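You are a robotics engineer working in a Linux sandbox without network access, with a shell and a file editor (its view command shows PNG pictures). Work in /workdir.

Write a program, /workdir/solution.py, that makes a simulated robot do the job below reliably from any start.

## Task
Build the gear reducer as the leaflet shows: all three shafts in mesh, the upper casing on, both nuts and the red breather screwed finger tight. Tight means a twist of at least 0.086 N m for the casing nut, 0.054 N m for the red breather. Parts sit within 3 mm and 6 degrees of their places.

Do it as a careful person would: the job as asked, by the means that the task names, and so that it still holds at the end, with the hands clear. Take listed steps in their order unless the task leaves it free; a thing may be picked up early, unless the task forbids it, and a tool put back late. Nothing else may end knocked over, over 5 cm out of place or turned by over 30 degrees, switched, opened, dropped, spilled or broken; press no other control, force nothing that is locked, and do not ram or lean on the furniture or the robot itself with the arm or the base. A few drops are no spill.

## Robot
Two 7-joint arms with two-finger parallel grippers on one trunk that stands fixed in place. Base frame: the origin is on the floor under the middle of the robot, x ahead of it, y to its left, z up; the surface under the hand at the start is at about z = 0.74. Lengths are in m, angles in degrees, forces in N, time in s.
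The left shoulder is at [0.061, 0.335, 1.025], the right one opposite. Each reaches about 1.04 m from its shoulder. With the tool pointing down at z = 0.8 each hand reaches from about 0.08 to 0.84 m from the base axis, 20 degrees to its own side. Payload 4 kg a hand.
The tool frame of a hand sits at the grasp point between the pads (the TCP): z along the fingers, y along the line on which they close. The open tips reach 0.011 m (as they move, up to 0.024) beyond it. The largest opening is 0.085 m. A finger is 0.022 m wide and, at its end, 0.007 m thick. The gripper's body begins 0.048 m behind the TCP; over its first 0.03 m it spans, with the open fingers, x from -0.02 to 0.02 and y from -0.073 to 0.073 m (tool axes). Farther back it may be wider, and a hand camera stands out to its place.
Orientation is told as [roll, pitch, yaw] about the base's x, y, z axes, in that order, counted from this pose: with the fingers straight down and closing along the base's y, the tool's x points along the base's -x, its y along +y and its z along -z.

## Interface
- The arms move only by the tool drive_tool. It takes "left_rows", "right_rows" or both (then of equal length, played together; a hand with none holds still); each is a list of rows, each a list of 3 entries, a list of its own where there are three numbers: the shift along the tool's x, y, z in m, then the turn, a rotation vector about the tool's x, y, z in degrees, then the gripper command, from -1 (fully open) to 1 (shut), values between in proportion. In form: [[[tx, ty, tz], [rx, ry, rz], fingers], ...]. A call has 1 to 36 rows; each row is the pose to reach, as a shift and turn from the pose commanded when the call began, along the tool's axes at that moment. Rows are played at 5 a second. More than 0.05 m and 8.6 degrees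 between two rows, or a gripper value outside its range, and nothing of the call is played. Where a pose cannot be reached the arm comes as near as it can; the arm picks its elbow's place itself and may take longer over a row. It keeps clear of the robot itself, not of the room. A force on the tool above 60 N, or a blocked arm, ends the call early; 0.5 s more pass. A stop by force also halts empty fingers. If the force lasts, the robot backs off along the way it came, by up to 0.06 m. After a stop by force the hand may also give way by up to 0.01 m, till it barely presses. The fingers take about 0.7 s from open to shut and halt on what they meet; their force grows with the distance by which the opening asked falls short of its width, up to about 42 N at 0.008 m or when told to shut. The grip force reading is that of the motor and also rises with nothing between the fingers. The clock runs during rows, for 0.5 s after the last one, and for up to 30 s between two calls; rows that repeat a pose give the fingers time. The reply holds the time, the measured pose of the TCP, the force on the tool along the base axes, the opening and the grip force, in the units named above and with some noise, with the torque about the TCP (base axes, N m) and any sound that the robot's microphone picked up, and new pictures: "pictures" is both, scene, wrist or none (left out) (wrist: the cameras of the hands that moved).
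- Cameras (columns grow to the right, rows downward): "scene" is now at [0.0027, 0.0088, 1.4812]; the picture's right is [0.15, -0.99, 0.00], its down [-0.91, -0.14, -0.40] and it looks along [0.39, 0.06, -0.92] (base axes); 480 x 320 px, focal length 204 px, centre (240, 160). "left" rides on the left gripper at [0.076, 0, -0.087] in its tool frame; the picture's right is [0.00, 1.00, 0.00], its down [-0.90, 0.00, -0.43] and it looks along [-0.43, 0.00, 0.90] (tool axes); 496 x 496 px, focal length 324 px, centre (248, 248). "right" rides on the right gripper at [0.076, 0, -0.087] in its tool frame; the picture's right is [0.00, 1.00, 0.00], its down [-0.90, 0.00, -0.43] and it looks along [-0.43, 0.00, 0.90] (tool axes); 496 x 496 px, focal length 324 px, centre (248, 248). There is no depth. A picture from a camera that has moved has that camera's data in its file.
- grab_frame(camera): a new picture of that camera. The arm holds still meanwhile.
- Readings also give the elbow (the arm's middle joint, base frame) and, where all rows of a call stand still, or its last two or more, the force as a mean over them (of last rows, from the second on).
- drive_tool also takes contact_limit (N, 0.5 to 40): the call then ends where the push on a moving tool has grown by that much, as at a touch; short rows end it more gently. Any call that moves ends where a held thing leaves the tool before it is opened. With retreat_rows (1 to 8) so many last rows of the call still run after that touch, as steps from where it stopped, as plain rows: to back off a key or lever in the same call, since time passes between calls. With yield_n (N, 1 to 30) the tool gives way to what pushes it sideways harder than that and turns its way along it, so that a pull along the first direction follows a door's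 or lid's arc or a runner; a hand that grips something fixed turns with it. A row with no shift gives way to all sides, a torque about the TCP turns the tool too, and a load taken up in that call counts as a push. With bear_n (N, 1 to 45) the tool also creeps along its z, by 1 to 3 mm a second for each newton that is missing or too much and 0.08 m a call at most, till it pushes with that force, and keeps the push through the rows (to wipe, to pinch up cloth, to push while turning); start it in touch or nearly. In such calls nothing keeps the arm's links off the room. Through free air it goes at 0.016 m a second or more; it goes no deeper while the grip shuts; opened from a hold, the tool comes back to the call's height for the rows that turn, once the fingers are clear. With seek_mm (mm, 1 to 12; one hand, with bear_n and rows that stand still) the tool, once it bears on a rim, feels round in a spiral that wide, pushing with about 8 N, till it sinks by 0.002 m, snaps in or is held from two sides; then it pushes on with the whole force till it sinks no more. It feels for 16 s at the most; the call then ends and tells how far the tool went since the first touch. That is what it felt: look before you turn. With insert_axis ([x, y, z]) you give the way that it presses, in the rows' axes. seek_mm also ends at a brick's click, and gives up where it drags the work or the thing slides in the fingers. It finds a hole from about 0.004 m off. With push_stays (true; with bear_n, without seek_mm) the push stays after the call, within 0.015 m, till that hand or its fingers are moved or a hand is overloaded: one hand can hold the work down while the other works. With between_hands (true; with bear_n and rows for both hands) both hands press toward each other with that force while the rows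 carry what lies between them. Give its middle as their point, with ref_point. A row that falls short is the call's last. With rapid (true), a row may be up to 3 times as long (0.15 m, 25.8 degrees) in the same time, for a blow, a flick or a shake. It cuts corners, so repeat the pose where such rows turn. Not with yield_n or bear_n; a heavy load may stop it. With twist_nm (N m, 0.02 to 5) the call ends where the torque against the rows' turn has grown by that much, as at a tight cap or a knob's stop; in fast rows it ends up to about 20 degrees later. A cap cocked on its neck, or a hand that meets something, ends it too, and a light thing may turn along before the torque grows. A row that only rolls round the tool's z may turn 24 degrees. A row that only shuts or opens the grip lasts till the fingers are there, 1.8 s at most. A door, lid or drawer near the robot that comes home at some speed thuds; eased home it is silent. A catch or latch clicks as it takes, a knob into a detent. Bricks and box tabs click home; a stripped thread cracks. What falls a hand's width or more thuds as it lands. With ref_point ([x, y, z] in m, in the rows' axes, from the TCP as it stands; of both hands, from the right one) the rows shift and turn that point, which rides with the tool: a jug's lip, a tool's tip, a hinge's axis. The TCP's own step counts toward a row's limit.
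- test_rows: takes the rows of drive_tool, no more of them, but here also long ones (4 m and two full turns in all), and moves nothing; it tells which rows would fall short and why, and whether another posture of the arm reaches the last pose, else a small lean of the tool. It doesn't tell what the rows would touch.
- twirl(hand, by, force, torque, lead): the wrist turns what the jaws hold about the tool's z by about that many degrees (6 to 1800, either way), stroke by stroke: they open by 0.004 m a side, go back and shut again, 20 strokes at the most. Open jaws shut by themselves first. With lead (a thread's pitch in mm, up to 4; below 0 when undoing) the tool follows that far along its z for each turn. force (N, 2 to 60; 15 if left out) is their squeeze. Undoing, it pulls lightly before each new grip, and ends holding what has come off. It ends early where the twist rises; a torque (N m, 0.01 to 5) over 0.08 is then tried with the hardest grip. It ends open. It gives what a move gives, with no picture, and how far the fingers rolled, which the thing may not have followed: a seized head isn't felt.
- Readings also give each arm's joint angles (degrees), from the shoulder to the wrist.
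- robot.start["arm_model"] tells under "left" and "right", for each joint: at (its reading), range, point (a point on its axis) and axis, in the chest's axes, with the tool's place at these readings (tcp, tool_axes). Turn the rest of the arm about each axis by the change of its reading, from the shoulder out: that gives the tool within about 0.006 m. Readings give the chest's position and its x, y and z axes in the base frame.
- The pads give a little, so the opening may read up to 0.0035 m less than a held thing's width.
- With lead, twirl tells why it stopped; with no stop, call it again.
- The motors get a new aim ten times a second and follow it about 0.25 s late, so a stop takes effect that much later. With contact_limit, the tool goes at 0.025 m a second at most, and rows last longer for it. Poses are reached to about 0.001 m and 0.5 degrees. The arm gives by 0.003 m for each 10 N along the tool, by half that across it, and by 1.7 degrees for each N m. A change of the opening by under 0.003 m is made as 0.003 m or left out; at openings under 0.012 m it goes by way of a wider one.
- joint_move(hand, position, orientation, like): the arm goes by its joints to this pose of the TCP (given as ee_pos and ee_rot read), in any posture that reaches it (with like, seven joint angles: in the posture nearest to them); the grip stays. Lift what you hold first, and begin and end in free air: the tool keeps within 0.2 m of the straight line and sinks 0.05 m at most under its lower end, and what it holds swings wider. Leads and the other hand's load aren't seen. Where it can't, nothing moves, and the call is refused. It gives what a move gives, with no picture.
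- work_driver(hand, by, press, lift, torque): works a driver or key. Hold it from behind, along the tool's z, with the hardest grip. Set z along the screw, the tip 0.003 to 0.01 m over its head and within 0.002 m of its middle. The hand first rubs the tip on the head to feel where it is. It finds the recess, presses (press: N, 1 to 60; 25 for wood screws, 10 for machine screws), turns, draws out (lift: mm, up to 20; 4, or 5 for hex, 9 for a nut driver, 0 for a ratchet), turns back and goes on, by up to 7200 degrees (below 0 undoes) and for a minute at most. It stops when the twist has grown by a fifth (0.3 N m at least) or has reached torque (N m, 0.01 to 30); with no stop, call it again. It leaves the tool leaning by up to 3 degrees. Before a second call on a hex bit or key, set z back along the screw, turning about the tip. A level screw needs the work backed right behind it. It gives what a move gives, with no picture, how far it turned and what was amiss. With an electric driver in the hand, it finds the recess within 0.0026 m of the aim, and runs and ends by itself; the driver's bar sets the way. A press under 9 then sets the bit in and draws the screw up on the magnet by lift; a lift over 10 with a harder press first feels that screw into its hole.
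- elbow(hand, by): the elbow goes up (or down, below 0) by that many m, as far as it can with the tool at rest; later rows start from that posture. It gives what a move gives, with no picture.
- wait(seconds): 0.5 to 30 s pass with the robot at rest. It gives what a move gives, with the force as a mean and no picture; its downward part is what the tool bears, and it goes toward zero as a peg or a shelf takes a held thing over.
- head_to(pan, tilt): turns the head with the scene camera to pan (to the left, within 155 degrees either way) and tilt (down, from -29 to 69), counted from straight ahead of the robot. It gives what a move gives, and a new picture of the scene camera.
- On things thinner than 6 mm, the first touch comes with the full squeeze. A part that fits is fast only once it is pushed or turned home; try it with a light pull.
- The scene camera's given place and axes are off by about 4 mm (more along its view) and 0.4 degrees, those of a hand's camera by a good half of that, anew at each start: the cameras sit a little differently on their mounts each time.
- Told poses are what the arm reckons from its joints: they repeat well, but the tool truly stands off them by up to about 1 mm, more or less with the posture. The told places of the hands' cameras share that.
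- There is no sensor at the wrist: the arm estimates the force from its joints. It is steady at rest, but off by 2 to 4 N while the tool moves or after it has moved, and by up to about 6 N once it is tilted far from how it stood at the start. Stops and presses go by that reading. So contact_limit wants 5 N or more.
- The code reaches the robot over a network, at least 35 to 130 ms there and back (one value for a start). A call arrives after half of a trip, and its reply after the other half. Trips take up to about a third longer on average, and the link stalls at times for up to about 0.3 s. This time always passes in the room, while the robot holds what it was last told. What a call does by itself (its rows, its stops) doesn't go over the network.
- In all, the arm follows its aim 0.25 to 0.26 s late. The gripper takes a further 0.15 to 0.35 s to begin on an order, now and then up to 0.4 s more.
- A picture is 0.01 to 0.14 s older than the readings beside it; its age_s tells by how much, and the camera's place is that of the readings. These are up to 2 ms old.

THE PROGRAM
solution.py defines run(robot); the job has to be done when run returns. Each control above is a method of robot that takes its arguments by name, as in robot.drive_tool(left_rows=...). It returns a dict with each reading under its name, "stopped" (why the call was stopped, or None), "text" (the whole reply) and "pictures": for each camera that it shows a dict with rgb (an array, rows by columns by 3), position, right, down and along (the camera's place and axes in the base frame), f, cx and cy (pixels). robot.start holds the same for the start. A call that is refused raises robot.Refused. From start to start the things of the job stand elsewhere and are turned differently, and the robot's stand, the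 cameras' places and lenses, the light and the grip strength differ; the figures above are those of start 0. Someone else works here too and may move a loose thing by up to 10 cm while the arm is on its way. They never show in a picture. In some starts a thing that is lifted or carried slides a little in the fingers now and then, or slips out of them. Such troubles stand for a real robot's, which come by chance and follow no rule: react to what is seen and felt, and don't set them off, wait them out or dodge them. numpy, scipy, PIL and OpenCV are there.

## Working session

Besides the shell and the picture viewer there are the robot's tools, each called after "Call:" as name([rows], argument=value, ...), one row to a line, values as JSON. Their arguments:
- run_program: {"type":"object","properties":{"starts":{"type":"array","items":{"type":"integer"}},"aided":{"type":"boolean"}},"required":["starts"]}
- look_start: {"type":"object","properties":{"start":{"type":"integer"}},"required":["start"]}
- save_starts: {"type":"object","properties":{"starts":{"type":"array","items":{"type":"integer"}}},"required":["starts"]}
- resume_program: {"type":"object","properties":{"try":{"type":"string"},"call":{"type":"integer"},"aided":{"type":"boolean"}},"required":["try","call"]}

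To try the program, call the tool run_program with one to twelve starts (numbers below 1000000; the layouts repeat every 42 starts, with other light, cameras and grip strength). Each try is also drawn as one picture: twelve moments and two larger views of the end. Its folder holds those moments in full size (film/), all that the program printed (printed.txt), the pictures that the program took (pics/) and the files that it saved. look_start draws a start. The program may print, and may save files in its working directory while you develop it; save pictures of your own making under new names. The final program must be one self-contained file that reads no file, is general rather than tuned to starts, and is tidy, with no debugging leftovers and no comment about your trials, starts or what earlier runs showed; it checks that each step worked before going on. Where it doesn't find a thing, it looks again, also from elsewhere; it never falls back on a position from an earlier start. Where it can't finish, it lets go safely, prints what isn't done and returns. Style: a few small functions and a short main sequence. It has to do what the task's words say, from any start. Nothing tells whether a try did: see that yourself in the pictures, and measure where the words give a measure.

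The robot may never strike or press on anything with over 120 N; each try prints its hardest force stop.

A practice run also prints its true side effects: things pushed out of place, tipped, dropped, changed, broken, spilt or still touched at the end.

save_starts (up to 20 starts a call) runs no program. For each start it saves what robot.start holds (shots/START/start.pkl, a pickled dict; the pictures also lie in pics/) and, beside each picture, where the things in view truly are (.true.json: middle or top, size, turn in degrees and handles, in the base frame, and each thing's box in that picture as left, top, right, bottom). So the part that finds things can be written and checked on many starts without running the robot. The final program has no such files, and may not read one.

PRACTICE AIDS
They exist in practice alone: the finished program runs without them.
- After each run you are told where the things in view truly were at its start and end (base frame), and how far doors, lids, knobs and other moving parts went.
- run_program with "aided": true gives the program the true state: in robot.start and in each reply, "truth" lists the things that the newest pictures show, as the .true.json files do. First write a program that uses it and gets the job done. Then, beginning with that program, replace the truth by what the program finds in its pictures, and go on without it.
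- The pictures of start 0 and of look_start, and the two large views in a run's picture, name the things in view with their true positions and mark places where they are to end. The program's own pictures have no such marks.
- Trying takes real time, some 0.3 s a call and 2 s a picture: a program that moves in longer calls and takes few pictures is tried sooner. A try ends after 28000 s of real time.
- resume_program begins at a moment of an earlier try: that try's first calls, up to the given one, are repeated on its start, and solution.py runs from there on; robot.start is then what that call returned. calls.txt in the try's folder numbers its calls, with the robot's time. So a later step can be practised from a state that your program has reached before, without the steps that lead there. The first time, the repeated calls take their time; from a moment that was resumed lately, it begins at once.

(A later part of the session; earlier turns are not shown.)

```bash
cd /workdir && ls && wc -l src/*.py dev/*.py && cat src/a_geom.py src/b_shape.py src/c_parts.py
```

```text
dev
pics
runs
shots
solution.py
src
start0
    91 src/a_geom.py
    85 src/b_shape.py
    95 src/c_parts.py
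   151 src/d_sight.py
   143 src/e_find.py
   133 src/f_arm.py
   150 src/g_plan.py
   431 src/h_steps.py
    50 dev/aided.py
    43 dev/ba.py
    66 dev/base.py
     3 dev/build.py
    12 dev/c1.py
    27 dev/cl.py
    16 dev/col.py
    87 dev/core.py
    15 dev/d1.py
    17 dev/d2.py
    20 dev/d3.py
    10 dev/det.py
    16 dev/f1.py
    34 dev/f2.py
    36 dev/f3.py
    17 dev/f4.py
    20 dev/gt.py
    35 dev/hooks.py
    24 dev/lib.py
    12 dev/main1.py
    17 dev/main2.py
    59 dev/models.py
    14 dev/mont.py
    21 dev/p1.py
    16 dev/pk.py
     8 dev/q1.py
    12 dev/r1.py
    10 dev/sheet.py
     8 dev/t1.py
     7 dev/t2.py
     7 dev/t3.py
    16 dev/t4.py
     9 dev/t_ik.py
    10 dev/tab.py
    37 dev/tri.py
    15 dev/vm.py
    13 dev/w1.py
  2118 total
"""Builds the gear reducer: three shafts, the upper casing, two nuts and the breather."""
import functools
import itertools
from dataclasses import dataclass

import cv2
import numpy as np
from scipy.spatial import ConvexHull
from scipy.spatial.transform import Rotation

MM = 0.001
DEG = np.pi / 180
BENCH = 0.74
X, Y, Z = np.eye(3)
DOWN = np.diag([-1.0, 1.0, -1.0])
norm = np.linalg.norm


# ---------------------------------------------------------------- poses

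def unit(v):
    return np.asarray(v, float) / max(norm(v), 1e-12)


def rot(vector):
    return Rotation.from_rotvec(vector).as_matrix()


def rotvec(matrix):
    return Rotation.from_matrix(np.array(matrix)).as_rotvec()


def wrap(angle, period=2 * np.pi):
    return (angle + period / 2) % period - period / 2


def pose(p=(0, 0, 0), R=np.eye(3)):
    T = np.eye(4)
    T[:3, :3], T[:3, 3] = R, p
    return T


def inv(T):
    return pose(-T[:3, :3].T @ T[:3, 3], T[:3, :3].T)


def place(T, points):
    return np.asarray(points, float) @ T[:3, :3].T + T[:3, 3]


def shifted(T, by):
    return pose(T[:3, 3] + by, T[:3, :3])


def turned(T, by, about=None):
    """T turned by a rotation vector in the outer axes, about a point (its own origin if none)."""
    about = T[:3, 3] if about is None else about
    return pose(about + rot(by) @ (T[:3, 3] - about), rot(by) @ T[:3, :3])


def swing(a, b):
    """The least rotation vector that takes direction a to direction b."""
    cross = np.cross(a, b)
    return unit(cross) * np.arctan2(norm(cross), np.dot(a, b))


def frame(y, z):
    """Axes with this y, and z as near to the given one as it can be."""
    x = unit(np.cross(y, z))
    return np.column_stack([x, unit(y), np.cross(x, unit(y))])


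def nudged(T, step):
    return pose(T[:3, 3] + step[:3], rot(step[3:6]) @ T[:3, :3])


def difference(A, B):
    """The step, a shift and a rotation vector, that nudges B to A."""
    return np.r_[A[:3, 3] - B[:3, 3], rotvec(A[:3, :3] @ B[:3, :3].T)]


def levelled(T):
    """T with its z pointing straight up, or down if that is nearer."""
    return turned(T, swing(T[:3, 2], Z * np.sign(T[2, 2])))


def gap(A, B):
    """Distance and angle between two poses."""
    return norm(A[:3, 3] - B[:3, 3]), norm(rotvec(A[:3, :3].T @ B[:3, :3]))


# ---------------------------------------------------------------- shapes

def box(xs, ys, zs):
    return np.array(list(itertools.product(xs, ys, zs)), float)


def ring(radius, z, x=0.0, y=0.0, sides=32, phase=0.0):
    a = np.arange(sides) * 2 * np.pi / sides + phase
    return np.column_stack([x + radius * np.cos(a), y + radius * np.sin(a), np.full(sides, z)])


def drum(radius, zs, x=0.0, y=0.0, sides=32):
    return np.vstack([ring(radius, z, x, y, sides) for z in zs])


def slab(outline, ys):
    """An outline in x and z, drawn out along y."""
    return np.array([(x, y, z) for x, z in outline for y in ys], float)


class Shape:
    """A thing made of convex solids, each a colour and its corners in mm, and of rims drawn on it.

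    A rim is a ring of points on a face with the sign of that face's normal along z.
    """

    def __init__(self, solids, rims=(), step=1.5 * MM):
        self.colours = [colour for colour, _ in solids]
        self.corners = [np.asarray(points) * MM for _, points in solids]
        hulls = [ConvexHull(points) for points in self.corners]
        planes = [np.unique(hull.equations.round(7), axis=0) for hull in hulls]
        self.planes = np.vstack(planes)
        self.first = np.cumsum([0] + [len(p) for p in planes[:-1]])
        self.middles = np.array([points.mean(0) for points in self.corners])
        lines = [(*line, k) for k, hull in enumerate(hulls) for line in self._creases(hull)]
        lines += [(a * MM, b * MM, side * Z, side * Z, -1)
                  for points, side in rims for a, b in zip(points, np.roll(points, 1, 0))]
        rows = []
        for a, b, n1, n2, k in lines:
            count = max(1, round(norm(b - a) / step))
            rows += [(*(a + (b - a) * (i + 0.5) / count), *unit(b - a), *n1, *n2, k) for i in range(count)]
        rows = np.array(rows)
        inside = self.depths(rows[:, :3]) < 0.05 * MM
        inside[np.arange(len(rows)), rows[:, 12].astype(int)] = False
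        rows = rows[~inside.any(1) | (rows[:, 12] < 0)]
        self.points, self.tangents, self.n1, self.n2 = np.split(rows[:, :12], 4, axis=1)
        bend = np.sum(self.n1 * self.n2, 1)
        self.sharp = (bend < np.cos(25 * DEG)) | (rows[:, 12] < 0)
        self.radius, self.low, self.high = norm(self.points, axis=1).max(), self.points.min(0), self.points.max(0)

    @staticmethod
    def _creases(hull):
        for i, neighbours in enumerate(hull.neighbors):
            for k, j in enumerate(neighbours):
                n1, n2 = hull.equations[i, :3], hull.equations[j, :3]
                if j > i and n1 @ n2 < 0.99999:
                    yield *hull.points[np.delete(hull.simplices[i], k)], n1, n2

    def depths(self, points):
        """How far each point is outside each solid (below 0: inside)."""
        return np.maximum.reduceat(points @ self.planes[:, :3].T + self.planes[:, 3], self.first, axis=1)

    def near_line(self, eye, points):
        """Whether a line from the eye to any of the points passes through the sphere round this shape."""
        rays = points - eye
        t = np.clip(-rays @ eye / np.sum(rays ** 2, 1), 0, 1)
        return norm(eye + rays * t[:, None], axis=1).min() < self.radius

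    def hides(self, eye, points, grown):
        """Which points this shape, grown by that much, hides from the eye."""
        a = (self.planes[:, :3] @ eye + self.planes[:, 3] - grown).astype(np.float32)
        b = (points @ self.planes[:, :3].T + self.planes[:, 3] - grown).astype(np.float32)
        t = a / np.where(a == b, 1e-12, a - b)
        enter = np.where(a > 0, np.where(b > 0, 2, t), 0)
        leave = np.where((a <= 0) & (b > 0), t, 1)
        return (np.maximum.reduceat(enter, self.first, 1) < np.minimum.reduceat(leave, self.first, 1)).any(1)

    def edges(self, eye):
        """Indices of the edge points that show from the eye."""
        front1 = np.sum((eye - self.points) * self.n1, 1) > 0
        front2 = np.sum((eye - self.points) * self.n2, 1) > 0
        index = np.flatnonzero((front1 != front2) | (self.sharp & front1))
        return index[~self.hides(eye, self.points[index], -0.15 * MM)]



# ---------------------------------------------------------------- the parts (mm)

STUDS = (100, -100)
SEATS = (37, -8, -53)
SPLIT, STUD_TOP, BOSS, VENT_X, VENT_Z = 54, 31, 22, 14, 47.8
BOTH = (-1, 1)


def lower_casing():
    """Origin in the split plane, midway between the studs; x towards the output end."""
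    solids = [("steel", box((-134, 134), (-59.8, 59.8), (-53, -43.4))),
              ("green", box((-96, 91.3), (-44, 44), (-43.4, -38.4)))]
    solids += [("green", box(xs, (-19.2, 19.2), (-38.4, 0))) for xs in ((-82, -76.4), (73, 79))]
    seats = sorted(SEATS)
    walls = [-82, *[x + s * 13.5 for x in seats for s in BOTH], 79]
    lips = [-72, *[x + s * 8 for x in seats for s in BOTH], 56]
    for s in BOTH:
        solids += [("green", box((s * 114.9, -82 if s < 0 else 79), (-14.8, 14.8), (-10.6, 0))),
                   ("steel", drum(4.6, (0, STUD_TOP), s * STUDS[0])),
                   ("green", box((-82, 79), (s * 19.2, s * 28.3), (-38.4, -12)))]
        for i in range(0, 8, 2):
            a, b = walls[i:i + 2]
            outline = [(a, 0), (b, 0), (min(b + 9, 79), -12), (max(a - 9, -82), -12)]
            solids += [("green", slab(outline, (s * 19.2, s * 28.3))),
                       ("green", box(lips[i:i + 2], (s * 29.8, s * 32.3), (-7, 0.4)))]
    return Shape(solids, step=3 * MM)


def upper_casing():
    """Origin and axes as those of the lower casing, once it is on."""
    hood = [(x + r * np.cos(a), r * np.sin(a) + 1.1 * (0 < a < 3))
            for x, r in ((-55, 24.5), (-8.9, 38.75), (37.7, 38.75)) for a in np.linspace(0, np.pi, 17)]
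    sides = [(-71.4, 0), (-71.4, 13.4), (-66.4, 18.4), (50.2, 18.4), (55.2, 13.4), (55.2, 0)]
    solids = [slab(hood, (-23.75, 23.75)), slab(sides, (-33, 33)), drum(10.4, (30, VENT_Z), VENT_X),
              np.vstack([drum(13.9, (0, 7.5), x) for x in STUDS]), *[drum(11.8, (7.5, BOSS), x) for x in STUDS]]
    holes = [ring(5.7, BOSS, x) for x in STUDS] + [ring(5.7, VENT_Z, VENT_X)]
    return Shape([("green", s) for s in solids], [(hole, 1) for hole in holes], step=2 * MM)


def gear(colour, teeth, side, phase=0.0):
    zs, pitch = (2.1 * side, 15.9 * side), 1.25 * teeth
    flank = ((pitch - 3.6, 2.2 if teeth > 12 else 1.8), (pitch - 0.4, 1.9), (pitch + 2.25, 0.65))
    tooth = np.array([(x, s * y, z) for x, y in flank for s in BOTH for z in zs])
    turns = np.arange(teeth) * 2 * np.pi / teeth + phase
    return [(colour, drum(pitch - 3.15, zs, sides=24))] + [(colour, tooth @ rot(Z * a).T) for a in turns]


def shaft(gears, end=None):
    """Origin midway between the bearings, z along the axis, the long end towards -z."""
    solids = [drum(12.85, (s * 20.4, s * 27.7)) for s in BOTH] + [drum(7, (-20.4, 20.4), sides=24)]
    solids += [drum(4.8, (-27.7, -end), sides=24)] if end else []
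    seals = [(ring(r, s * 27.7), s) for s in BOTH for r in (7, 10.5)]
    return Shape([("steel", s) for s in solids] + gears, seals)


def breather():
    """Origin under the hexagon, z towards the cap."""
    return Shape([("red", drum(4.45, (-7, 0))), ("red", drum(10.9, (0, 8.8), sides=6)),
                  ("steel", drum(6, (8.8, 11.85))),
                  ("red", np.vstack([drum(9.85, (11.85, 16)), ring(6.65, 18.85)]))], step=MM)


def tip_reach(width):
    """How far the finger tips reach beyond the TCP at an opening, both in m."""
    return np.sqrt(0.0575 ** 2 - (width / 2 - 0.0055) ** 2) - 0.033


@functools.cache
def hand_shape(width, wrist=False):
    """The gripper at an opening in whole mm, with or without the wrist and its camera, in the tool's axes."""
    y, t = width / 2, tip_reach(width * MM) / MM
    solids = [box((-20, 20), (-38, 38), (-78, -48)), drum(44, (-150, -78), sides=12)]
    if wrist:
        solids += [drum(48, (-350, -150), sides=12), box((40, 80), (-45, 45), (-160, -120)),
                   slab(((40, -120), (40, -100), (88, -80), (95, -120)), (-22, 22))]
    for s in BOTH:
        pad = [(k * x, z) for k in BOTH for x, z in ((11, t - 37.5), (11, t - 3), (8, t))]
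        solids += [slab(pad, (s * y, s * (y + 7.5))),
                   box((-7.5, 7.5), (s * (y + 7.5), s * (y + 14)), (t - 40, t - 5))]
        for half, ends in ((19.5, ((y + 7.5, t - 44), (12.7, -77))), (13.5, ((y + 25, t - 51), (y + 7.5, t - 44))),
                           (13.5, ((y + 25, t - 51), (62, -85), (31, -85)))):
            solids += [np.vstack([drum(7, (-half, half), s * a, b, sides=8)[:, [2, 0, 1]] for a, b in ends])]
    return Shape([("black", s) for s in solids], step=4 * MM)


LOWER, UPPER, BREATHER = lower_casing(), upper_casing(), breather()
OUTPUT, PINION = shaft(gear("gold", 24, 1), 58), shaft(gear("steel", 12, 1), 55.8)
COUNTER = shaft(gear("steel", 24, 1) + gear("steel", 12, -1, -7.5 * DEG))
NUT = Shape([("steel", drum(9.4, (-4.8, 4.8), sides=6))], [(ring(5.9, s * 4.8), s) for s in BOTH], step=MM)
BLOCK = Shape([("white", box((-25, 25), (-22, 22), (-11.5, 0)))], [(ring(5.6, 0), 1)])
REST = Shape([("wood", box((-105, 105), (-34, 34), (0, 4)))]
             + [("wood", box((-105, 105), (s * 19.5, s * 28.5), (4, 36))) for s in BOTH], step=3 * MM)
LEAFLET = Shape([("white", np.vstack([box((-210, 210), (-96.5, 96.5), (0,)), box((-210, 210), (0,), (265,))]))],
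                step=6 * MM)
```

```bash
cd /workdir && cat src/d_sight.py src/e_find.py
```

```text
# ---------------------------------------------------------------- fitting shapes to pictures

FREE, LEVEL = (20, 20, 20, 30, 30, 30), (20, 20, 20, 0.05, 0.05, 30)


def ramp(x, nought, one):
    return np.clip((x - nought) / (one - nought), 0, 1)


def camera_pose(picture):
    u, _, vt = np.linalg.svd(np.column_stack([picture["right"], picture["down"], picture["along"]]))
    return pose(picture["position"], u @ vt)


class View:
    """A picture with the pose of its camera, and the things (shape, pose) known to be in the way."""

    def __init__(self, picture, told, mount=np.eye(4), blockers=()):
        self.told, self.mount, self.blockers = told, mount, list(blockers)
        self.rgb, self.f = picture["rgb"], picture["f"]
        self.centre = np.array([picture["cx"], picture["cy"]]) - 0.5
        self.size = np.array(self.rgb.shape[1::-1])
        r, g, b = cv2.split(cv2.GaussianBlur(self.rgb.astype(np.float32), (0, 0), 0.7))
        channels = np.dstack([(r + g + b) / 3, 2 * g - r - b, r - b])
        self.slopes = [cv2.Scharr(channels, -1, i, 1 - i) / 32 for i in (1, 0)]

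    @property
    def T(self):
        return self.told @ self.mount

    @property
    def eye(self):
        return self.T[:3, 3]

    def pixels(self, points):
        q = place(inv(self.T), points)
        return q[..., :2] / np.maximum(q[..., 2:], MM) * self.f + self.centre

    def on_plane(self, pixels, z):
        rays = np.insert((np.asarray(pixels) - self.centre) / self.f, 2, 1, axis=-1) @ self.T[:3, :3].T
        return self.eye + rays * (z - self.eye[2]) / np.minimum(rays[..., 2:], -0.01)

    def shows(self, points, others=()):
        """Which points lie in the picture with nothing in front of them."""
        uv = self.pixels(points)
        free = np.all((uv > 3) & (uv < self.size - 4), axis=1)
        for shape, T in [*self.blockers, *others]:
            if free.any() and shape.near_line(place(inv(T), self.eye), place(inv(T), points[free])):
                free[free] = ~shape.hides(place(inv(T), self.eye), place(inv(T), points[free]), 0.2 * MM)
        return free

    def covered(self, bodies, colours=None, grown=3):
        """The mask of the pixels that these (shape, pose) cover, or their solids of some colours."""
        mask = np.zeros(self.rgb.shape[:2], np.uint8)
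        for shape, T in bodies:
            for colour, corners in zip(shape.colours, shape.corners):
                points = place(T, corners)
                points = points[(points - self.eye) @ self.T[:3, 2] > 0.01]
                if len(points) > 2 and (colours is None or colour in colours):
                    cv2.fillConvexPoly(mask, cv2.convexHull(self.pixels(points).round().astype(np.int32)), 1)
        return cv2.dilate(mask, np.ones((2 * grown + 1,) * 2, np.uint8)) > 0

    def colours(self):
        """For each colour, how much each pixel has it (0 to 1), judged against the bench."""
        logs = np.log(cv2.GaussianBlur(self.rgb.astype(np.float32), (0, 0), 1.0) + 8)
        spots = self.on_plane(np.dstack(np.meshgrid(*map(np.arange, self.size))), BENCH)
        bench = (abs(spots[..., 0] - 0.47) < 0.22) & (abs(spots[..., 1]) < 0.58) & ~self.covered(self.blockers)
        r, g, b = cv2.split(logs - np.median(logs[bench] if bench.any() else logs.reshape(-1, 3), axis=0))
        green, warm, light = g - (r + b) / 2, ramp(r - b, 0.3, 0.5), (r + g + b) / 3
        grey = ramp(green, -0.02, -0.055) * (1 - warm)
        glint = ramp(abs(light - cv2.medianBlur(light, 5)) + abs(light - cv2.blur(light, (9, 9))), 0.1, 0.25)
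        return {"green": ramp(green, 0.05, 0.12) * ramp(r - b, 0.3, 0.1), "gold": warm * ramp(green, 0.06, 0.13),
                "wood": warm * ramp(abs(green), 0.16, 0.08), "red": warm * ramp(green, -0.15, -0.3),
                "white": grey * np.maximum(ramp(light, -0.4, -0.1) * ramp(r - b, -0.02, 0.05), ramp(light, 0.15, 0.3)),
                "steel": np.maximum(grey, glint * (1 - warm) * ramp(green, 0.08, 0.03))}

    def edges_of(self, shape, T, others=()):
        index = shape.edges(place(inv(T), self.eye))
        return index[self.shows(place(T, shape.points[index]), others)]

    def match(self, points, tangents, sigma):
        """For each edge point: the nearest edge's offset, its weight, and how the point's shift changes it."""
        uv = self.pixels(points)
        along = self.pixels(points + tangents * 0.1 * MM) - uv
        n = along[:, ::-1] * (1, -1) / np.maximum(norm(along, axis=1, keepdims=True), 1e-9)
        steps = np.arange(-np.ceil(2.5 * sigma) - 1, np.ceil(2.5 * sigma) + 2)
        grid = (uv[:, None] + steps[:, None] * n[:, None]).astype(np.float32)
        gx, gy = [cv2.remap(g, grid, None, cv2.INTER_LINEAR) for g in self.slopes]
        across = norm(gx * n[:, 0, None, None] + gy * n[:, 1, None, None], axis=2)
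        parallel = (across ** 2 / (np.sum(gx ** 2 + gy ** 2, 2) + 1e-6))[:, 1:-1]
        low, mid, high = across[:, :-2], across[:, 1:-1], across[:, 2:]
        offset = steps[1:-1] + np.clip(0.5 * (low - high) / np.minimum(low - 2 * mid + high, -1e-6), -0.5, 0.5)
        weight = (mid >= low) * (mid > high) * mid ** 2 / (mid ** 2 + 36) * parallel ** 3
        weight = weight * np.exp(-0.5 * (offset / sigma) ** 2)
        best = np.arange(len(uv)), weight.argmax(1)
        q = place(inv(self.T), points)
        rate = np.column_stack([n, -np.sum(n * q[:, :2], 1) / q[:, 2]]) * self.f / q[:, 2:] @ self.T[:3, :3].T
        return offset[best], weight[best], rate


def stiffness(slack, axes=np.eye(3)):
    """The pull that keeps a pose within this slack (three mm, three degrees) along these axes."""
    both = np.kron(np.eye(2), axes)
    return both @ np.diag((np.array(slack) * np.repeat((MM, DEG), 3)) ** -2.0) @ both.T


def refine(shape, T, views, slack=FREE, sigmas=(4, 3, 2, 1.5, 1, 1), others=(), axes=np.eye(3)):
    """The pose near T at which the shape's edges lie on those of the pictures, and how well in each (0 to 1)."""
    start, seen_at, pull = T, None, stiffness(slack, axes)
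    for sigma in sigmas:
        if seen_at is None or np.any(np.array(gap(T, seen_at)) > (1.5 * MM, 2 * DEG)):
            seen_at, indices = T, [view.edges_of(shape, T, others) for view in views]
        H, b = pull.copy(), -pull @ difference(T, start)
        scores = np.zeros(len(views))
        for k, (view, index) in enumerate(zip(views, indices)):
            if len(index) > 10:
                points = place(T, shape.points[index])
                offset, weight, rate = view.match(points, shape.tangents[index] @ T[:3, :3].T, sigma)
                J = np.hstack([rate, np.cross(points - T[:3, 3], rate)])
                H += (J.T * weight) @ J / sigma ** 2
                b += (J.T * weight) @ offset / sigma ** 2
                scores[k] = weight.mean()
        T = nudged(T, np.linalg.solve(H, b))
    return T, scores


def fit_mount(views, T):
    """The true seat of a camera on its hand, the lower casing's pose and the score, from views of the casing."""
    seat, height = np.zeros(6), T[2, 3]
    for sigma in (6, 6, 5, 4, 4, 3, 3, 2, 2, 1.5, 1, 1, 1):
        H = np.zeros((12, 12))
        H[:6, :6], H[6:, 6:] = stiffness((100, 100, 0.02, 0.001, 0.001, 30)), stiffness((5, 5, 5, 1, 1, 1))
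        b, weights = np.r_[0, 0, H[2, 2] * (height - T[2, 3]), np.zeros(9)], []
        for view in views:
            index = view.edges_of(LOWER, T)
            if len(index) < 30:
                continue
            points = place(T, LOWER.points[index])
            offset, weight, rate = view.match(points, LOWER.tangents[index] @ T[:3, :3].T, sigma)
            R = view.T[:3, :3]
            J = np.hstack([rate, np.cross(points - T[:3, 3], rate), -rate @ R, -np.cross(points - view.eye, rate) @ R])
            H += (J.T * weight) @ J / sigma ** 2
            b += (J.T * weight) @ offset / sigma ** 2
            weights.extend(weight)
        step = np.linalg.solve(H, b)
        T, seat = nudged(T, step), seat + step[6:]
        for view in views:
            view.mount = nudged(np.eye(4), seat)
    return nudged(np.eye(4), seat), T, np.mean(weights or 0)

# ---------------------------------------------------------------- finding things

SEEN = 0.3
WORKTOP = np.array([(0.16, -0.68), (0.92, 0.64)])


@dataclass(eq=False)
class Part:
    """A thing on the bench. rests: the ways it may lie, each the tilt of its z (degrees) and its lift (mm)."""
    name: str
    shape: Shape
    period: float = 0.0
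    rests: tuple = ((0, 0),)
    T: np.ndarray = None
    fitted: bool = False


def lying(shape, tilt, lift=0):
    """The pose of a shape that lies on the bench with its z tilted towards x."""
    R = rot(Y * tilt * DEG)
    return pose(Z * (BENCH + lift * MM - (shape.points @ R[2]).min()), R)


def evidence(view, colour, known):
    """A picture of two planes: where the colour shows, and where it could."""
    shown = view.colours[colour]
    alike = view.covered(known, {colour, "white", "steel"})
    could = ~view.covered(view.blockers, grown=6) & (~view.covered(known) | ((shown > 0.5) & ~alike))
    return np.dstack([shown * could, could]).astype(np.float32)


def level_grid(zone, cell):
    return np.dstack(np.meshgrid(*[np.arange(low, high, cell) for low, high in zone.T]))


def from_above(views, pictures, grid, z):
    """How well the views agree that each point of a level grid has the colour."""
    corners = np.array([(0, 0), (100, 0), (0, 100), (100, 100)], np.float32)
    total = 0
    for view, picture in zip(views, pictures):
        pixels = view.centre + corners - 50
        cells = (view.on_plane(pixels, z)[:, :2] - grid[0, 0]) / (grid[1, 1] - grid[0, 0])
        warp = cv2.getPerspectiveTransform(pixels.astype(np.float32), cells.astype(np.float32))
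        total += cv2.warpPerspective(picture, warp, grid.shape[1::-1])
    return (total[..., 0] / (total[..., 1] + 0.05)) ** 3


def stencils(shape, T, heights, cell):
    """For each colour and height a filter: plus within the shape, minus in a band round its outline."""
    steps = np.arange(-int(shape.radius / cell) - 4, int(shape.radius / cell) + 5) * cell
    points = np.stack(np.meshgrid(heights, steps, steps, indexing="ij")[::-1], axis=-1)
    depths = np.array([shape.depths(place(inv(T), row)) for row in points.reshape(-1, len(steps), 3)])
    inside = depths.min(2).reshape(points.shape[:3]) < cell / 4
    colours = np.array(shape.colours)[depths.argmin(2)].reshape(inside.shape)
    away = cv2.distanceTransform((~inside.any(0)).astype(np.uint8), cv2.DIST_L2, 3)
    band = (away > 1) & (away < 4)
    shares = {colour: (inside & (colours == colour)) / inside.sum() for colour in set(shape.colours)}
    return {(colour, z): (plus - band / band.sum() * plus.sum()).astype(np.float32)
            for colour, layers in shares.items() for z, plus in zip(heights, layers) if plus.any()}


def guesses(part, views, known):
    """The poses at which the part's shape best fills its colours, each with that fill (0 to 1)."""
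    shape, found = part.shape, []
    cell = np.clip(shape.radius / 16, 1.5 * MM, 8 * MM)
    grid = level_grid(WORKTOP, cell)
    pictures = {colour: [evidence(view, colour, known) for view in views] for colour in set(shape.colours)}
    for tilt, lift in part.rests:
        rest = lying(shape, tilt, lift)
        zs = place(rest, shape.points)[:, 2]
        heights = zs.min() + min(np.ptp(zs), 0.08) * np.array([0.1, 0.3, 0.5, 0.7, 0.9])
        layers = {(colour, z): from_above(views, pictures[colour], grid, z) for colour in pictures for z in heights}
        turns = np.arange(0, 360, 10 if shape.radius > 0.1 else 15) if tilt % 180 or not part.period else [0]
        for T in [turned(rest, Z * turn * DEG) for turn in turns]:
            fill = sum(cv2.filter2D(layers[key], -1, stencil, borderType=cv2.BORDER_CONSTANT)
                       for key, stencil in stencils(shape, T, heights, cell).items())
            peaks = (fill > 0.12) & (fill == cv2.dilate(fill, np.ones((9, 9))))
            found += [(value, shifted(T, (*spot, 0))) for value, spot in zip(fill[peaks], grid[peaks])]
    places = []
    for fill, T in sorted(found, key=lambda guess: -guess[0])[:1000]:
        here = next((here for here in places if gap(T, here[0][1])[0] < shape.radius), None)
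        if here is None:
            places.append([(fill, T)])
        elif len(here) < 6 and all(gap(T, U)[1] > 25 * DEG for _, U in here):
            here.append((fill, T))
    return [guess for here in places[:3] for guess in here if guess[0] > 0.5 * places[0][0][0]]


def lock_on(part, T, views, slack=FREE, **options):
    """refine, tried from several turns of the part about its axis."""
    spins = np.arange(0, part.period, 5 * DEG if part.period < 1 else 20 * DEG) if part.period else [0]
    tries = [refine(part.shape, T @ pose(R=rot(Z * spin)), views, slack, **options) for spin in spins]
    return max(tries, key=lambda result: result[1].mean())


def clearest(views, shape, T, known):
    """The three views, at most, that show the shape best."""
    points = place(T, shape.points[::max(1, len(shape.points) // 60)])
    shares = np.array([view.shows(points, known).mean() for view in views])
    order = np.argsort([norm(view.eye - T[:3, 3]) for view in views] / np.maximum(shares, 0.01) ** 2)
    return [views[k] for k in order[:3] if shares[k] > max(0.6 * shares.max(), 0.25)]


def find(part, views, known):
    """The pose of a part that lies somewhere on the bench, or None."""
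    slack, tries = LEVEL if len(part.rests) == 1 else (20, 20, 6, 30, 30, 30), []
    for fill, T in guesses(part, views, known):
        near = clearest(views, part.shape, T, known)
        if near:
            T, scores = refine(part.shape, T, near, slack, (8, 6, 4, 3, 2), known)
            tries.append((scores.mean() * fill ** 1.5, fill, T, near))
    results = [(*lock_on(part, T, near, slack, others=known), fill)
               for _, fill, T, near in sorted(tries, key=lambda one: -one[0])[:4]]
    results = [(scores.mean() * fill ** 1.5, T) for T, scores, fill in results if scores.mean() > 0.8 * SEEN]
    return max(results, key=lambda one: one[0])[1] if results else None


def bare_spots(views):
    """Points of the bench with nothing near them."""
    grid = level_grid(WORKTOP, 0.01)
    shown = [1 - np.max(list(view.colours.values()), axis=0) for view in views]
    could = [~view.covered(view.blockers, grown=6) for view in views]
    bare = from_above(views, [np.dstack([a * b, b]).astype(np.float32) for a, b in zip(shown, could)], grid, BENCH)
    roomy = cv2.blur(bare, (11, 11), borderType=cv2.BORDER_CONSTANT) > 0.7
    return np.insert(grid[::3, ::3][roomy[::3, ::3]], 2, BENCH, axis=1)


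def find_leaflet(view):
    """The pose of the leaflet's stand whose outline holds the most white, or None."""
    worth = view.colours["white"] - 0.3

    def value(x, y, yaw):
        T = pose((x, y, BENCH), rot(Z * yaw * DEG))
        return worth[view.covered([(LEAFLET, T)], grown=0)].sum(), T

    best, steps = (0.85, 0, 90), np.array([0.04, 0.08, 8])
    for reach in (6, 2, 2, 2):
        best = max((best + steps * k for k in itertools.product(range(-reach, reach + 1), repeat=3)),
                   key=lambda spot: value(*spot)[0])
        steps /= 2.5
    total, T = value(*best)
    return T if total > 300 else None
```

```bash
cd /workdir && cat src/f_arm.py src/g_plan.py
```

```text
# ---------------------------------------------------------------- the arms

OPEN = 0.085
POSTURE = np.radians([0, 45, 0, 85, 0, 80, 0])


class Failed(Exception):
    """A step did not work."""


def lean_and_yaw(R):
    lean = swing(-Z, R[:, 2])
    upright = rot(-lean) @ R @ DOWN
    return lean, np.arctan2(upright[1, 0], upright[0, 0])


def downward(yaw):
    return rot(Z * yaw) @ DOWN


def backed(T, by):
    """A tool pose drawn back along the fingers."""
    return shifted(T, -T[:3, 2] * by)


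class Arm:
    """One arm: its last readings, its kinematics and its moves."""

    def __init__(self, robot, side):
        self.robot, self.side, self.sign = robot, side, 1 if side == "left" else -1
        self.read(robot.start)
        model, chest = robot.start["arm_model"][side], np.array(robot.start["chest position"])
        self.zero, self.limits = np.radians(model["at"]), np.radians(model["range"])
        self.axes, self.pivots = np.array([unit(a) for a in model["axis"]]), model["point"] + chest
        self.rest = pose(model["tcp"] + chest, self.T[:3, :3])
        self.lens = inv(self.T) @ camera_pose(robot.start["pictures"][side])
        self.mount, self.opening, self.load = np.eye(4), OPEN, None

    def read(self, reply):
        angles = Rotation.from_euler("xyz", reply[self.side + "_ee_rot"], degrees=True)
        self.T = self.aim = pose(reply[self.side + "_ee_pos"], angles.as_matrix() @ DOWN)
        self.joints, self.width = np.radians(reply[self.side + "_joint angles"]), reply[self.side + "_width"]
        self.force, self.reply = np.array(reply[self.side + "_wrist_force"]), reply

    def forward(self, joints):
        """The tool's places, axes and Jacobians for rows of joint angles."""
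        R, t = np.tile(np.eye(3), (len(joints), 1, 1)), np.zeros((len(joints), 3))
        axes, pivots = [], []
        for axis, pivot, angles in zip(self.axes, self.pivots, (joints - self.zero).T):
            axes.append(R @ axis)
            pivots.append(R @ pivot + t)
            R = R @ rot(np.outer(angles, axis))
            t = pivots[-1] - R @ pivot
        p, axes = R @ self.rest[:3, 3] + t, np.array(axes)
        J = np.concatenate([np.cross(axes, p - np.array(pivots)), 0.3 * axes], axis=2)
        return p, R @ self.rest[:3, :3], J.transpose(1, 2, 0)

    def solve(self, poses):
        """Joint angles for tool poses, and the angle left to the nearest limit (below 0: out of reach)."""
        poses = np.array(poses)
        joints = np.tile(POSTURE, (len(poses), 1))
        for k in range(40):
            p, R, J = self.forward(joints)
            error = np.hstack([poses[:, :3, 3] - p, 0.3 * rotvec(poses[:, :3, :3] @ R.transpose(0, 2, 1))])
            ease = np.array([1, 1, 1, 1, 1, 1, 0.01]) * 0.02 * 0.8 ** k + 1e-5
            b = np.einsum("nij,ni->nj", J, error) + ease * (POSTURE - joints)
            step = np.linalg.solve(J.transpose(0, 2, 1) @ J + np.diag(ease + 3e-4), b[..., None])[..., 0]
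            joints += step / np.maximum(1, abs(step).max(1, keepdims=True) / 0.4)
            joints[:, 3], joints[:, 6] = np.maximum(joints[:, 3], 0.1), wrap(joints[:, 6])
        spare = np.minimum(joints - self.limits[:, 0], self.limits[:, 1] - joints)
        spare[:, 3] = np.minimum(spare[:, 3], joints[:, 3] - 15 * DEG)
        return joints, np.minimum(spare.min(1), abs(joints[:, 5]) - 12 * DEG) - (norm(error, axis=1) > 2 * MM)

    def path(self, A, B, step=0.035, turn=8 * DEG):
        """Poses from A to B that keep off the shoulder and turn the way round that the last joint allows."""
        (lean, yaw), (lean_b, yaw_b) = lean_and_yaw(A[:3, :3]), lean_and_yaw(B[:3, :3])
        spin, length = wrap(yaw_b - yaw), gap(A, B)[0]
        if abs(spin) > 10 * DEG or length > 0.1:
            wanted = self.sign * (self.joints[6] - self.solve([B])[0][0, 6])
            spin = wanted + wrap(spin - wanted)
        count = int(max(length / step, (abs(spin) + norm(lean_b - lean)) / turn)) + 1
        shares = np.arange(1, count + 1) / count
        points = A[:3, 3] + np.outer(shares, B[:3, 3] - A[:3, 3])
        out = points[:, :2] - self.pivots[0, :2]
        nearest = min(0.36, *[norm(T[:2, 3] - self.pivots[0, :2]) for T in (A, B)]) if length > 0.1 else 0
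        points[:, :2] += out * np.maximum(nearest / norm(out, axis=1, keepdims=True) - 1, 0)
        return [pose(p, rot(lean + (lean_b - lean) * k) @ downward(yaw + spin * k)) for p, k in zip(points, shares)]

    def drive(self, poses, **options):
        """Plays the poses; says whether the last was reached."""
        fingers = float(np.clip(1 - 2 * self.opening / OPEN, -1, 1))
        while poses:
            steps = [inv(self.aim) @ T for T in poses[:36]]
            count = next((k for k, T in enumerate(steps) if gap(np.eye(4), T)[1] > 160 * DEG), len(steps))
            rows = [[T[:3, 3].tolist(), (rotvec(T[:3, :3]) / DEG).tolist(), fingers] for T in steps[:count]]
            self.read(self.robot.drive_tool(**{self.side + "_rows": rows}, **options))
            last, poses = poses[count - 1], poses[count:]
            if self.reply["stopped"] or np.any(np.array(gap(self.T, last)) > (5 * MM, 3 * DEG)):
                return False
            if "bear_n" not in options:
                self.aim = nudged(last, 0.25 * difference(self.T, last))
        return True

    def go(self, *targets, **speed):
        poses = [self.aim]
        for target in targets:
            poses += self.path(poses[-1], target, **speed)
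        if not self.drive(poses[1:] + poses[-1:]):
            raise Failed(f"the {self.side} arm did not get where it was sent")

    def feel(self, target, limit=10, step=3 * MM):
        """Moves gently to the target, or to a touch that is felt twice; gives the distance that is left."""
        left = gap(self.T, target)[0]
        for _ in range(4):
            arrived = self.drive(self.path(self.aim, target, step, 3 * DEG), contact_limit=limit)
            before, left = left, gap(self.T, target)[0]
            if arrived or left < 2.5 * MM or before - left < MM:
                break
        return left

    def fingers(self, opening):
        self.opening = opening
        self.drive([self.aim] * 3)

    def picture(self):
        self.drive([self.aim], pictures="wrist")
        hand = hand_shape(round(self.width / MM)), self.T
        return View(self.reply["pictures"][self.side], self.T @ self.lens, self.mount, [hand])

    def facing(self, point, R, distance):
        """The tool pose with these axes from which the camera has the point in the middle of its picture."""
        return pose(point - R @ (self.lens[:3, 3] + self.lens[:3, 2] * distance), R)

# ---------------------------------------------------------------- grips and ways

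HOVER = 0.045
PLAY = 0.011
LEANS = (0, 15, -15, 30, -30, 45, -45)


@dataclass
class Grip:
    T: np.ndarray
    width: float


@dataclass
class Load:
    """A part in a hand: its pose in the tool's axes, and the grip by which it was taken up."""
    part: Part
    held: np.ndarray
    grip: Grip


def pinches(point, across, width, depth, leans):
    """Grips that close along `across` with the tips `depth` beyond the point, leaning about that line."""
    axes = [rot(across * lean * DEG) @ frame(s * across, -Z) for lean in leans for s in BOTH]
    return [Grip(pose(point + R[:, 2] * (depth - tip_reach(width)), R), width) for R in axes]


def side_grips(T, z, width, depth, leans):
    """Grips across a round or six-sided thing at that height along its axis; by its flats where it stands upright."""
    flats = [T[:3, :3] @ rot(Z * turn * DEG) @ X for turn in (30, 90, 150)]
    lines = flats if abs(T[2, 2]) > 0.95 else [np.cross(Z, T[:3, 2])]
    return [grip for line in lines for grip in pinches(place(T, Z * z), unit(line * (1, 1, 0)), width, depth, leans)]


def spun(goal, held, spins):
    """Tool poses that bring a held part to the goal, turned about its own axis by these angles (degrees)."""
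    return [goal @ pose(R=rot(Z * spin * DEG)) @ inv(held) for spin in spins]


def most_upright(goal, held):
    """As spun, for the one turn that leaves the tool the most upright."""
    down, fingers = goal[:3, :3].T @ -Z, held[:3, :3].T @ Z
    return spun(goal, held, [(np.arctan2(down[1], down[0]) - np.arctan2(fingers[1], fingers[0])) / DEG])


def lean_of(T):
    return np.arccos(np.clip(-T[2, 2], -1, 1))


def hand_at(T, width):
    return hand_shape(round(width / MM), True), T


def clearance(body, obstacles, floor=BENCH):
    """How far a (shape, pose) keeps from the obstacles and from the floor."""
    shape, T = body
    points = place(T, shape.points)
    least = points[:, 2].min() - floor
    for other, U in obstacles:
        for solid, near in ((other, place(inv(U), points)), (shape, place(inv(T) @ U, other.points))):
            near = near[np.all((near > solid.low - 0.02) & (near < solid.high + 0.02), axis=1)]
            if len(near):
                least = min(least, solid.depths(near).min())
    return least


def raised(T, height):
    return shifted(T, Z * max(height - T[2, 3], 0))


def best_plan(job, part, T, grips, goals):
    """The easiest (arm, grip, tool pose at the goal) that takes a part from T to one of goals(pose in the hand)."""
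    pairs = [(grip, target) for grip in grips if lean_of(grip.T) < 62 * DEG
             for target in goals(inv(grip.T) @ T) if lean_of(target) < 62 * DEG]
    options = []
    for arm in job.arms if pairs else ():
        poses = [U for grip, target in pairs
                 for U in (grip.T, raised(backed(grip.T, HOVER), 0.9), target, raised(backed(target, HOVER), 0.9))]
        spare = arm.solve(poses)[1].reshape(len(pairs), -1).min(1)
        options += [(lean_of(grip.T) + lean_of(target) + 2 * max(20 * DEG - room, 0) - 0.05 * room
                     + 0.2 * gap(grip.T, target)[0] - 0.3 * arm.sign * T[1, 3], arm, grip, target)
                    for (grip, target), room in zip(pairs, spare) if room > 2 * DEG]
    obstacles = job.obstacles(part)

    def free(U, width, things):
        return all(clearance(hand_at(backed(U, by), width + PLAY), things, BENCH - MM) > 1.5 * MM
                   for by in (0, HOVER / 2, HOVER))

    takes = {}
    for _, arm, grip, target in sorted(options, key=lambda option: option[0]):
        if id(grip) not in takes:
            takes[id(grip)] = free(grip.T, grip.width, obstacles + [(part.shape, T)])
        if takes[id(grip)] and free(target, grip.width, obstacles):
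            return arm, grip, target
    return None


def travel(job, arm, target):
    """Up, over and down to the target, no higher than the hand and its load need."""
    obstacles = job.obstacles(arm.load and arm.load.part)
    floor = BENCH + 0.065 * (norm((target - arm.T)[:2, 3]) > 0.04)

    def free(T):
        bodies = [hand_at(T, max(arm.opening, arm.width))]
        bodies += [(arm.load.part.shape, T @ arm.load.held)] if arm.load else []
        return all(clearance(body, obstacles, floor) > 0.012 for body in bodies)

    for height in np.arange(min(arm.T[2, 3], target[2, 3]), 1.1, 0.012):
        ends = [raised(T, height) for T in (arm.T, target)]
        if all(free(T) for T in [ends[0], *arm.path(*ends, 0.02, 12 * DEG)][::-1]):
            return arm.go(*ends, target)
    raise Failed(f"the {arm.side} hand has no free way")


def park(job, arm):
    """Takes the hand out of the way, to its own side."""
    home = pose((0.35, 0.62 * arm.sign, 0.98), downward(arm.sign * 90 * DEG))
    if gap(arm.T, home)[0] > 0.02:
        try:
            travel(job, arm, home)
        except Failed:
            if arm.T[2, 3] < 0.93:
                raise
    usual = arm.solve([home])[0][0]
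    if gap(arm.T, home)[0] > 0.02 or abs(arm.joints - usual).max() > 60 * DEG:
        arm.read(job.robot.joint_move(hand=arm.side, position=home[:3, 3].tolist(),
                                      orientation=[0, 0, 90 * arm.sign], like=(usual / DEG).tolist()))


def take_turn(job, arm):
    for other in job.arms:
        if other is not arm:
            park(job, other)


def look(job, arm, point, distance, yaw, pitch):
    """A view of a point with the hand at this yaw and pitch (degrees) or as near as it gets, in a list; or none."""
    across = np.cross(unit((point - arm.pivots[0]) * (1, 1, 0)), Z)
    changes = sorted(itertools.product((0, 8, -8, 16, -16, 24, 32, 40), (0, 45, -45, 90, -90)),
                     key=lambda change: abs(change[0]) + abs(change[1]) / 3)
    stands = [arm.facing(point, rot(across * lean * DEG) @ downward((yaw + turn) * DEG) @ rot(Y * pitch * DEG), distance)
              for lean, turn in changes]
    for stand, room in zip(stands, arm.solve(stands)[1]):
        if room > 10 * DEG and clearance(hand_at(stand, OPEN), job.obstacles(), BENCH + 0.06) > 0.02:
            take_turn(job, arm)
            arm.opening = OPEN
            travel(job, arm, stand)
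            return [arm.picture()]
    return []
```

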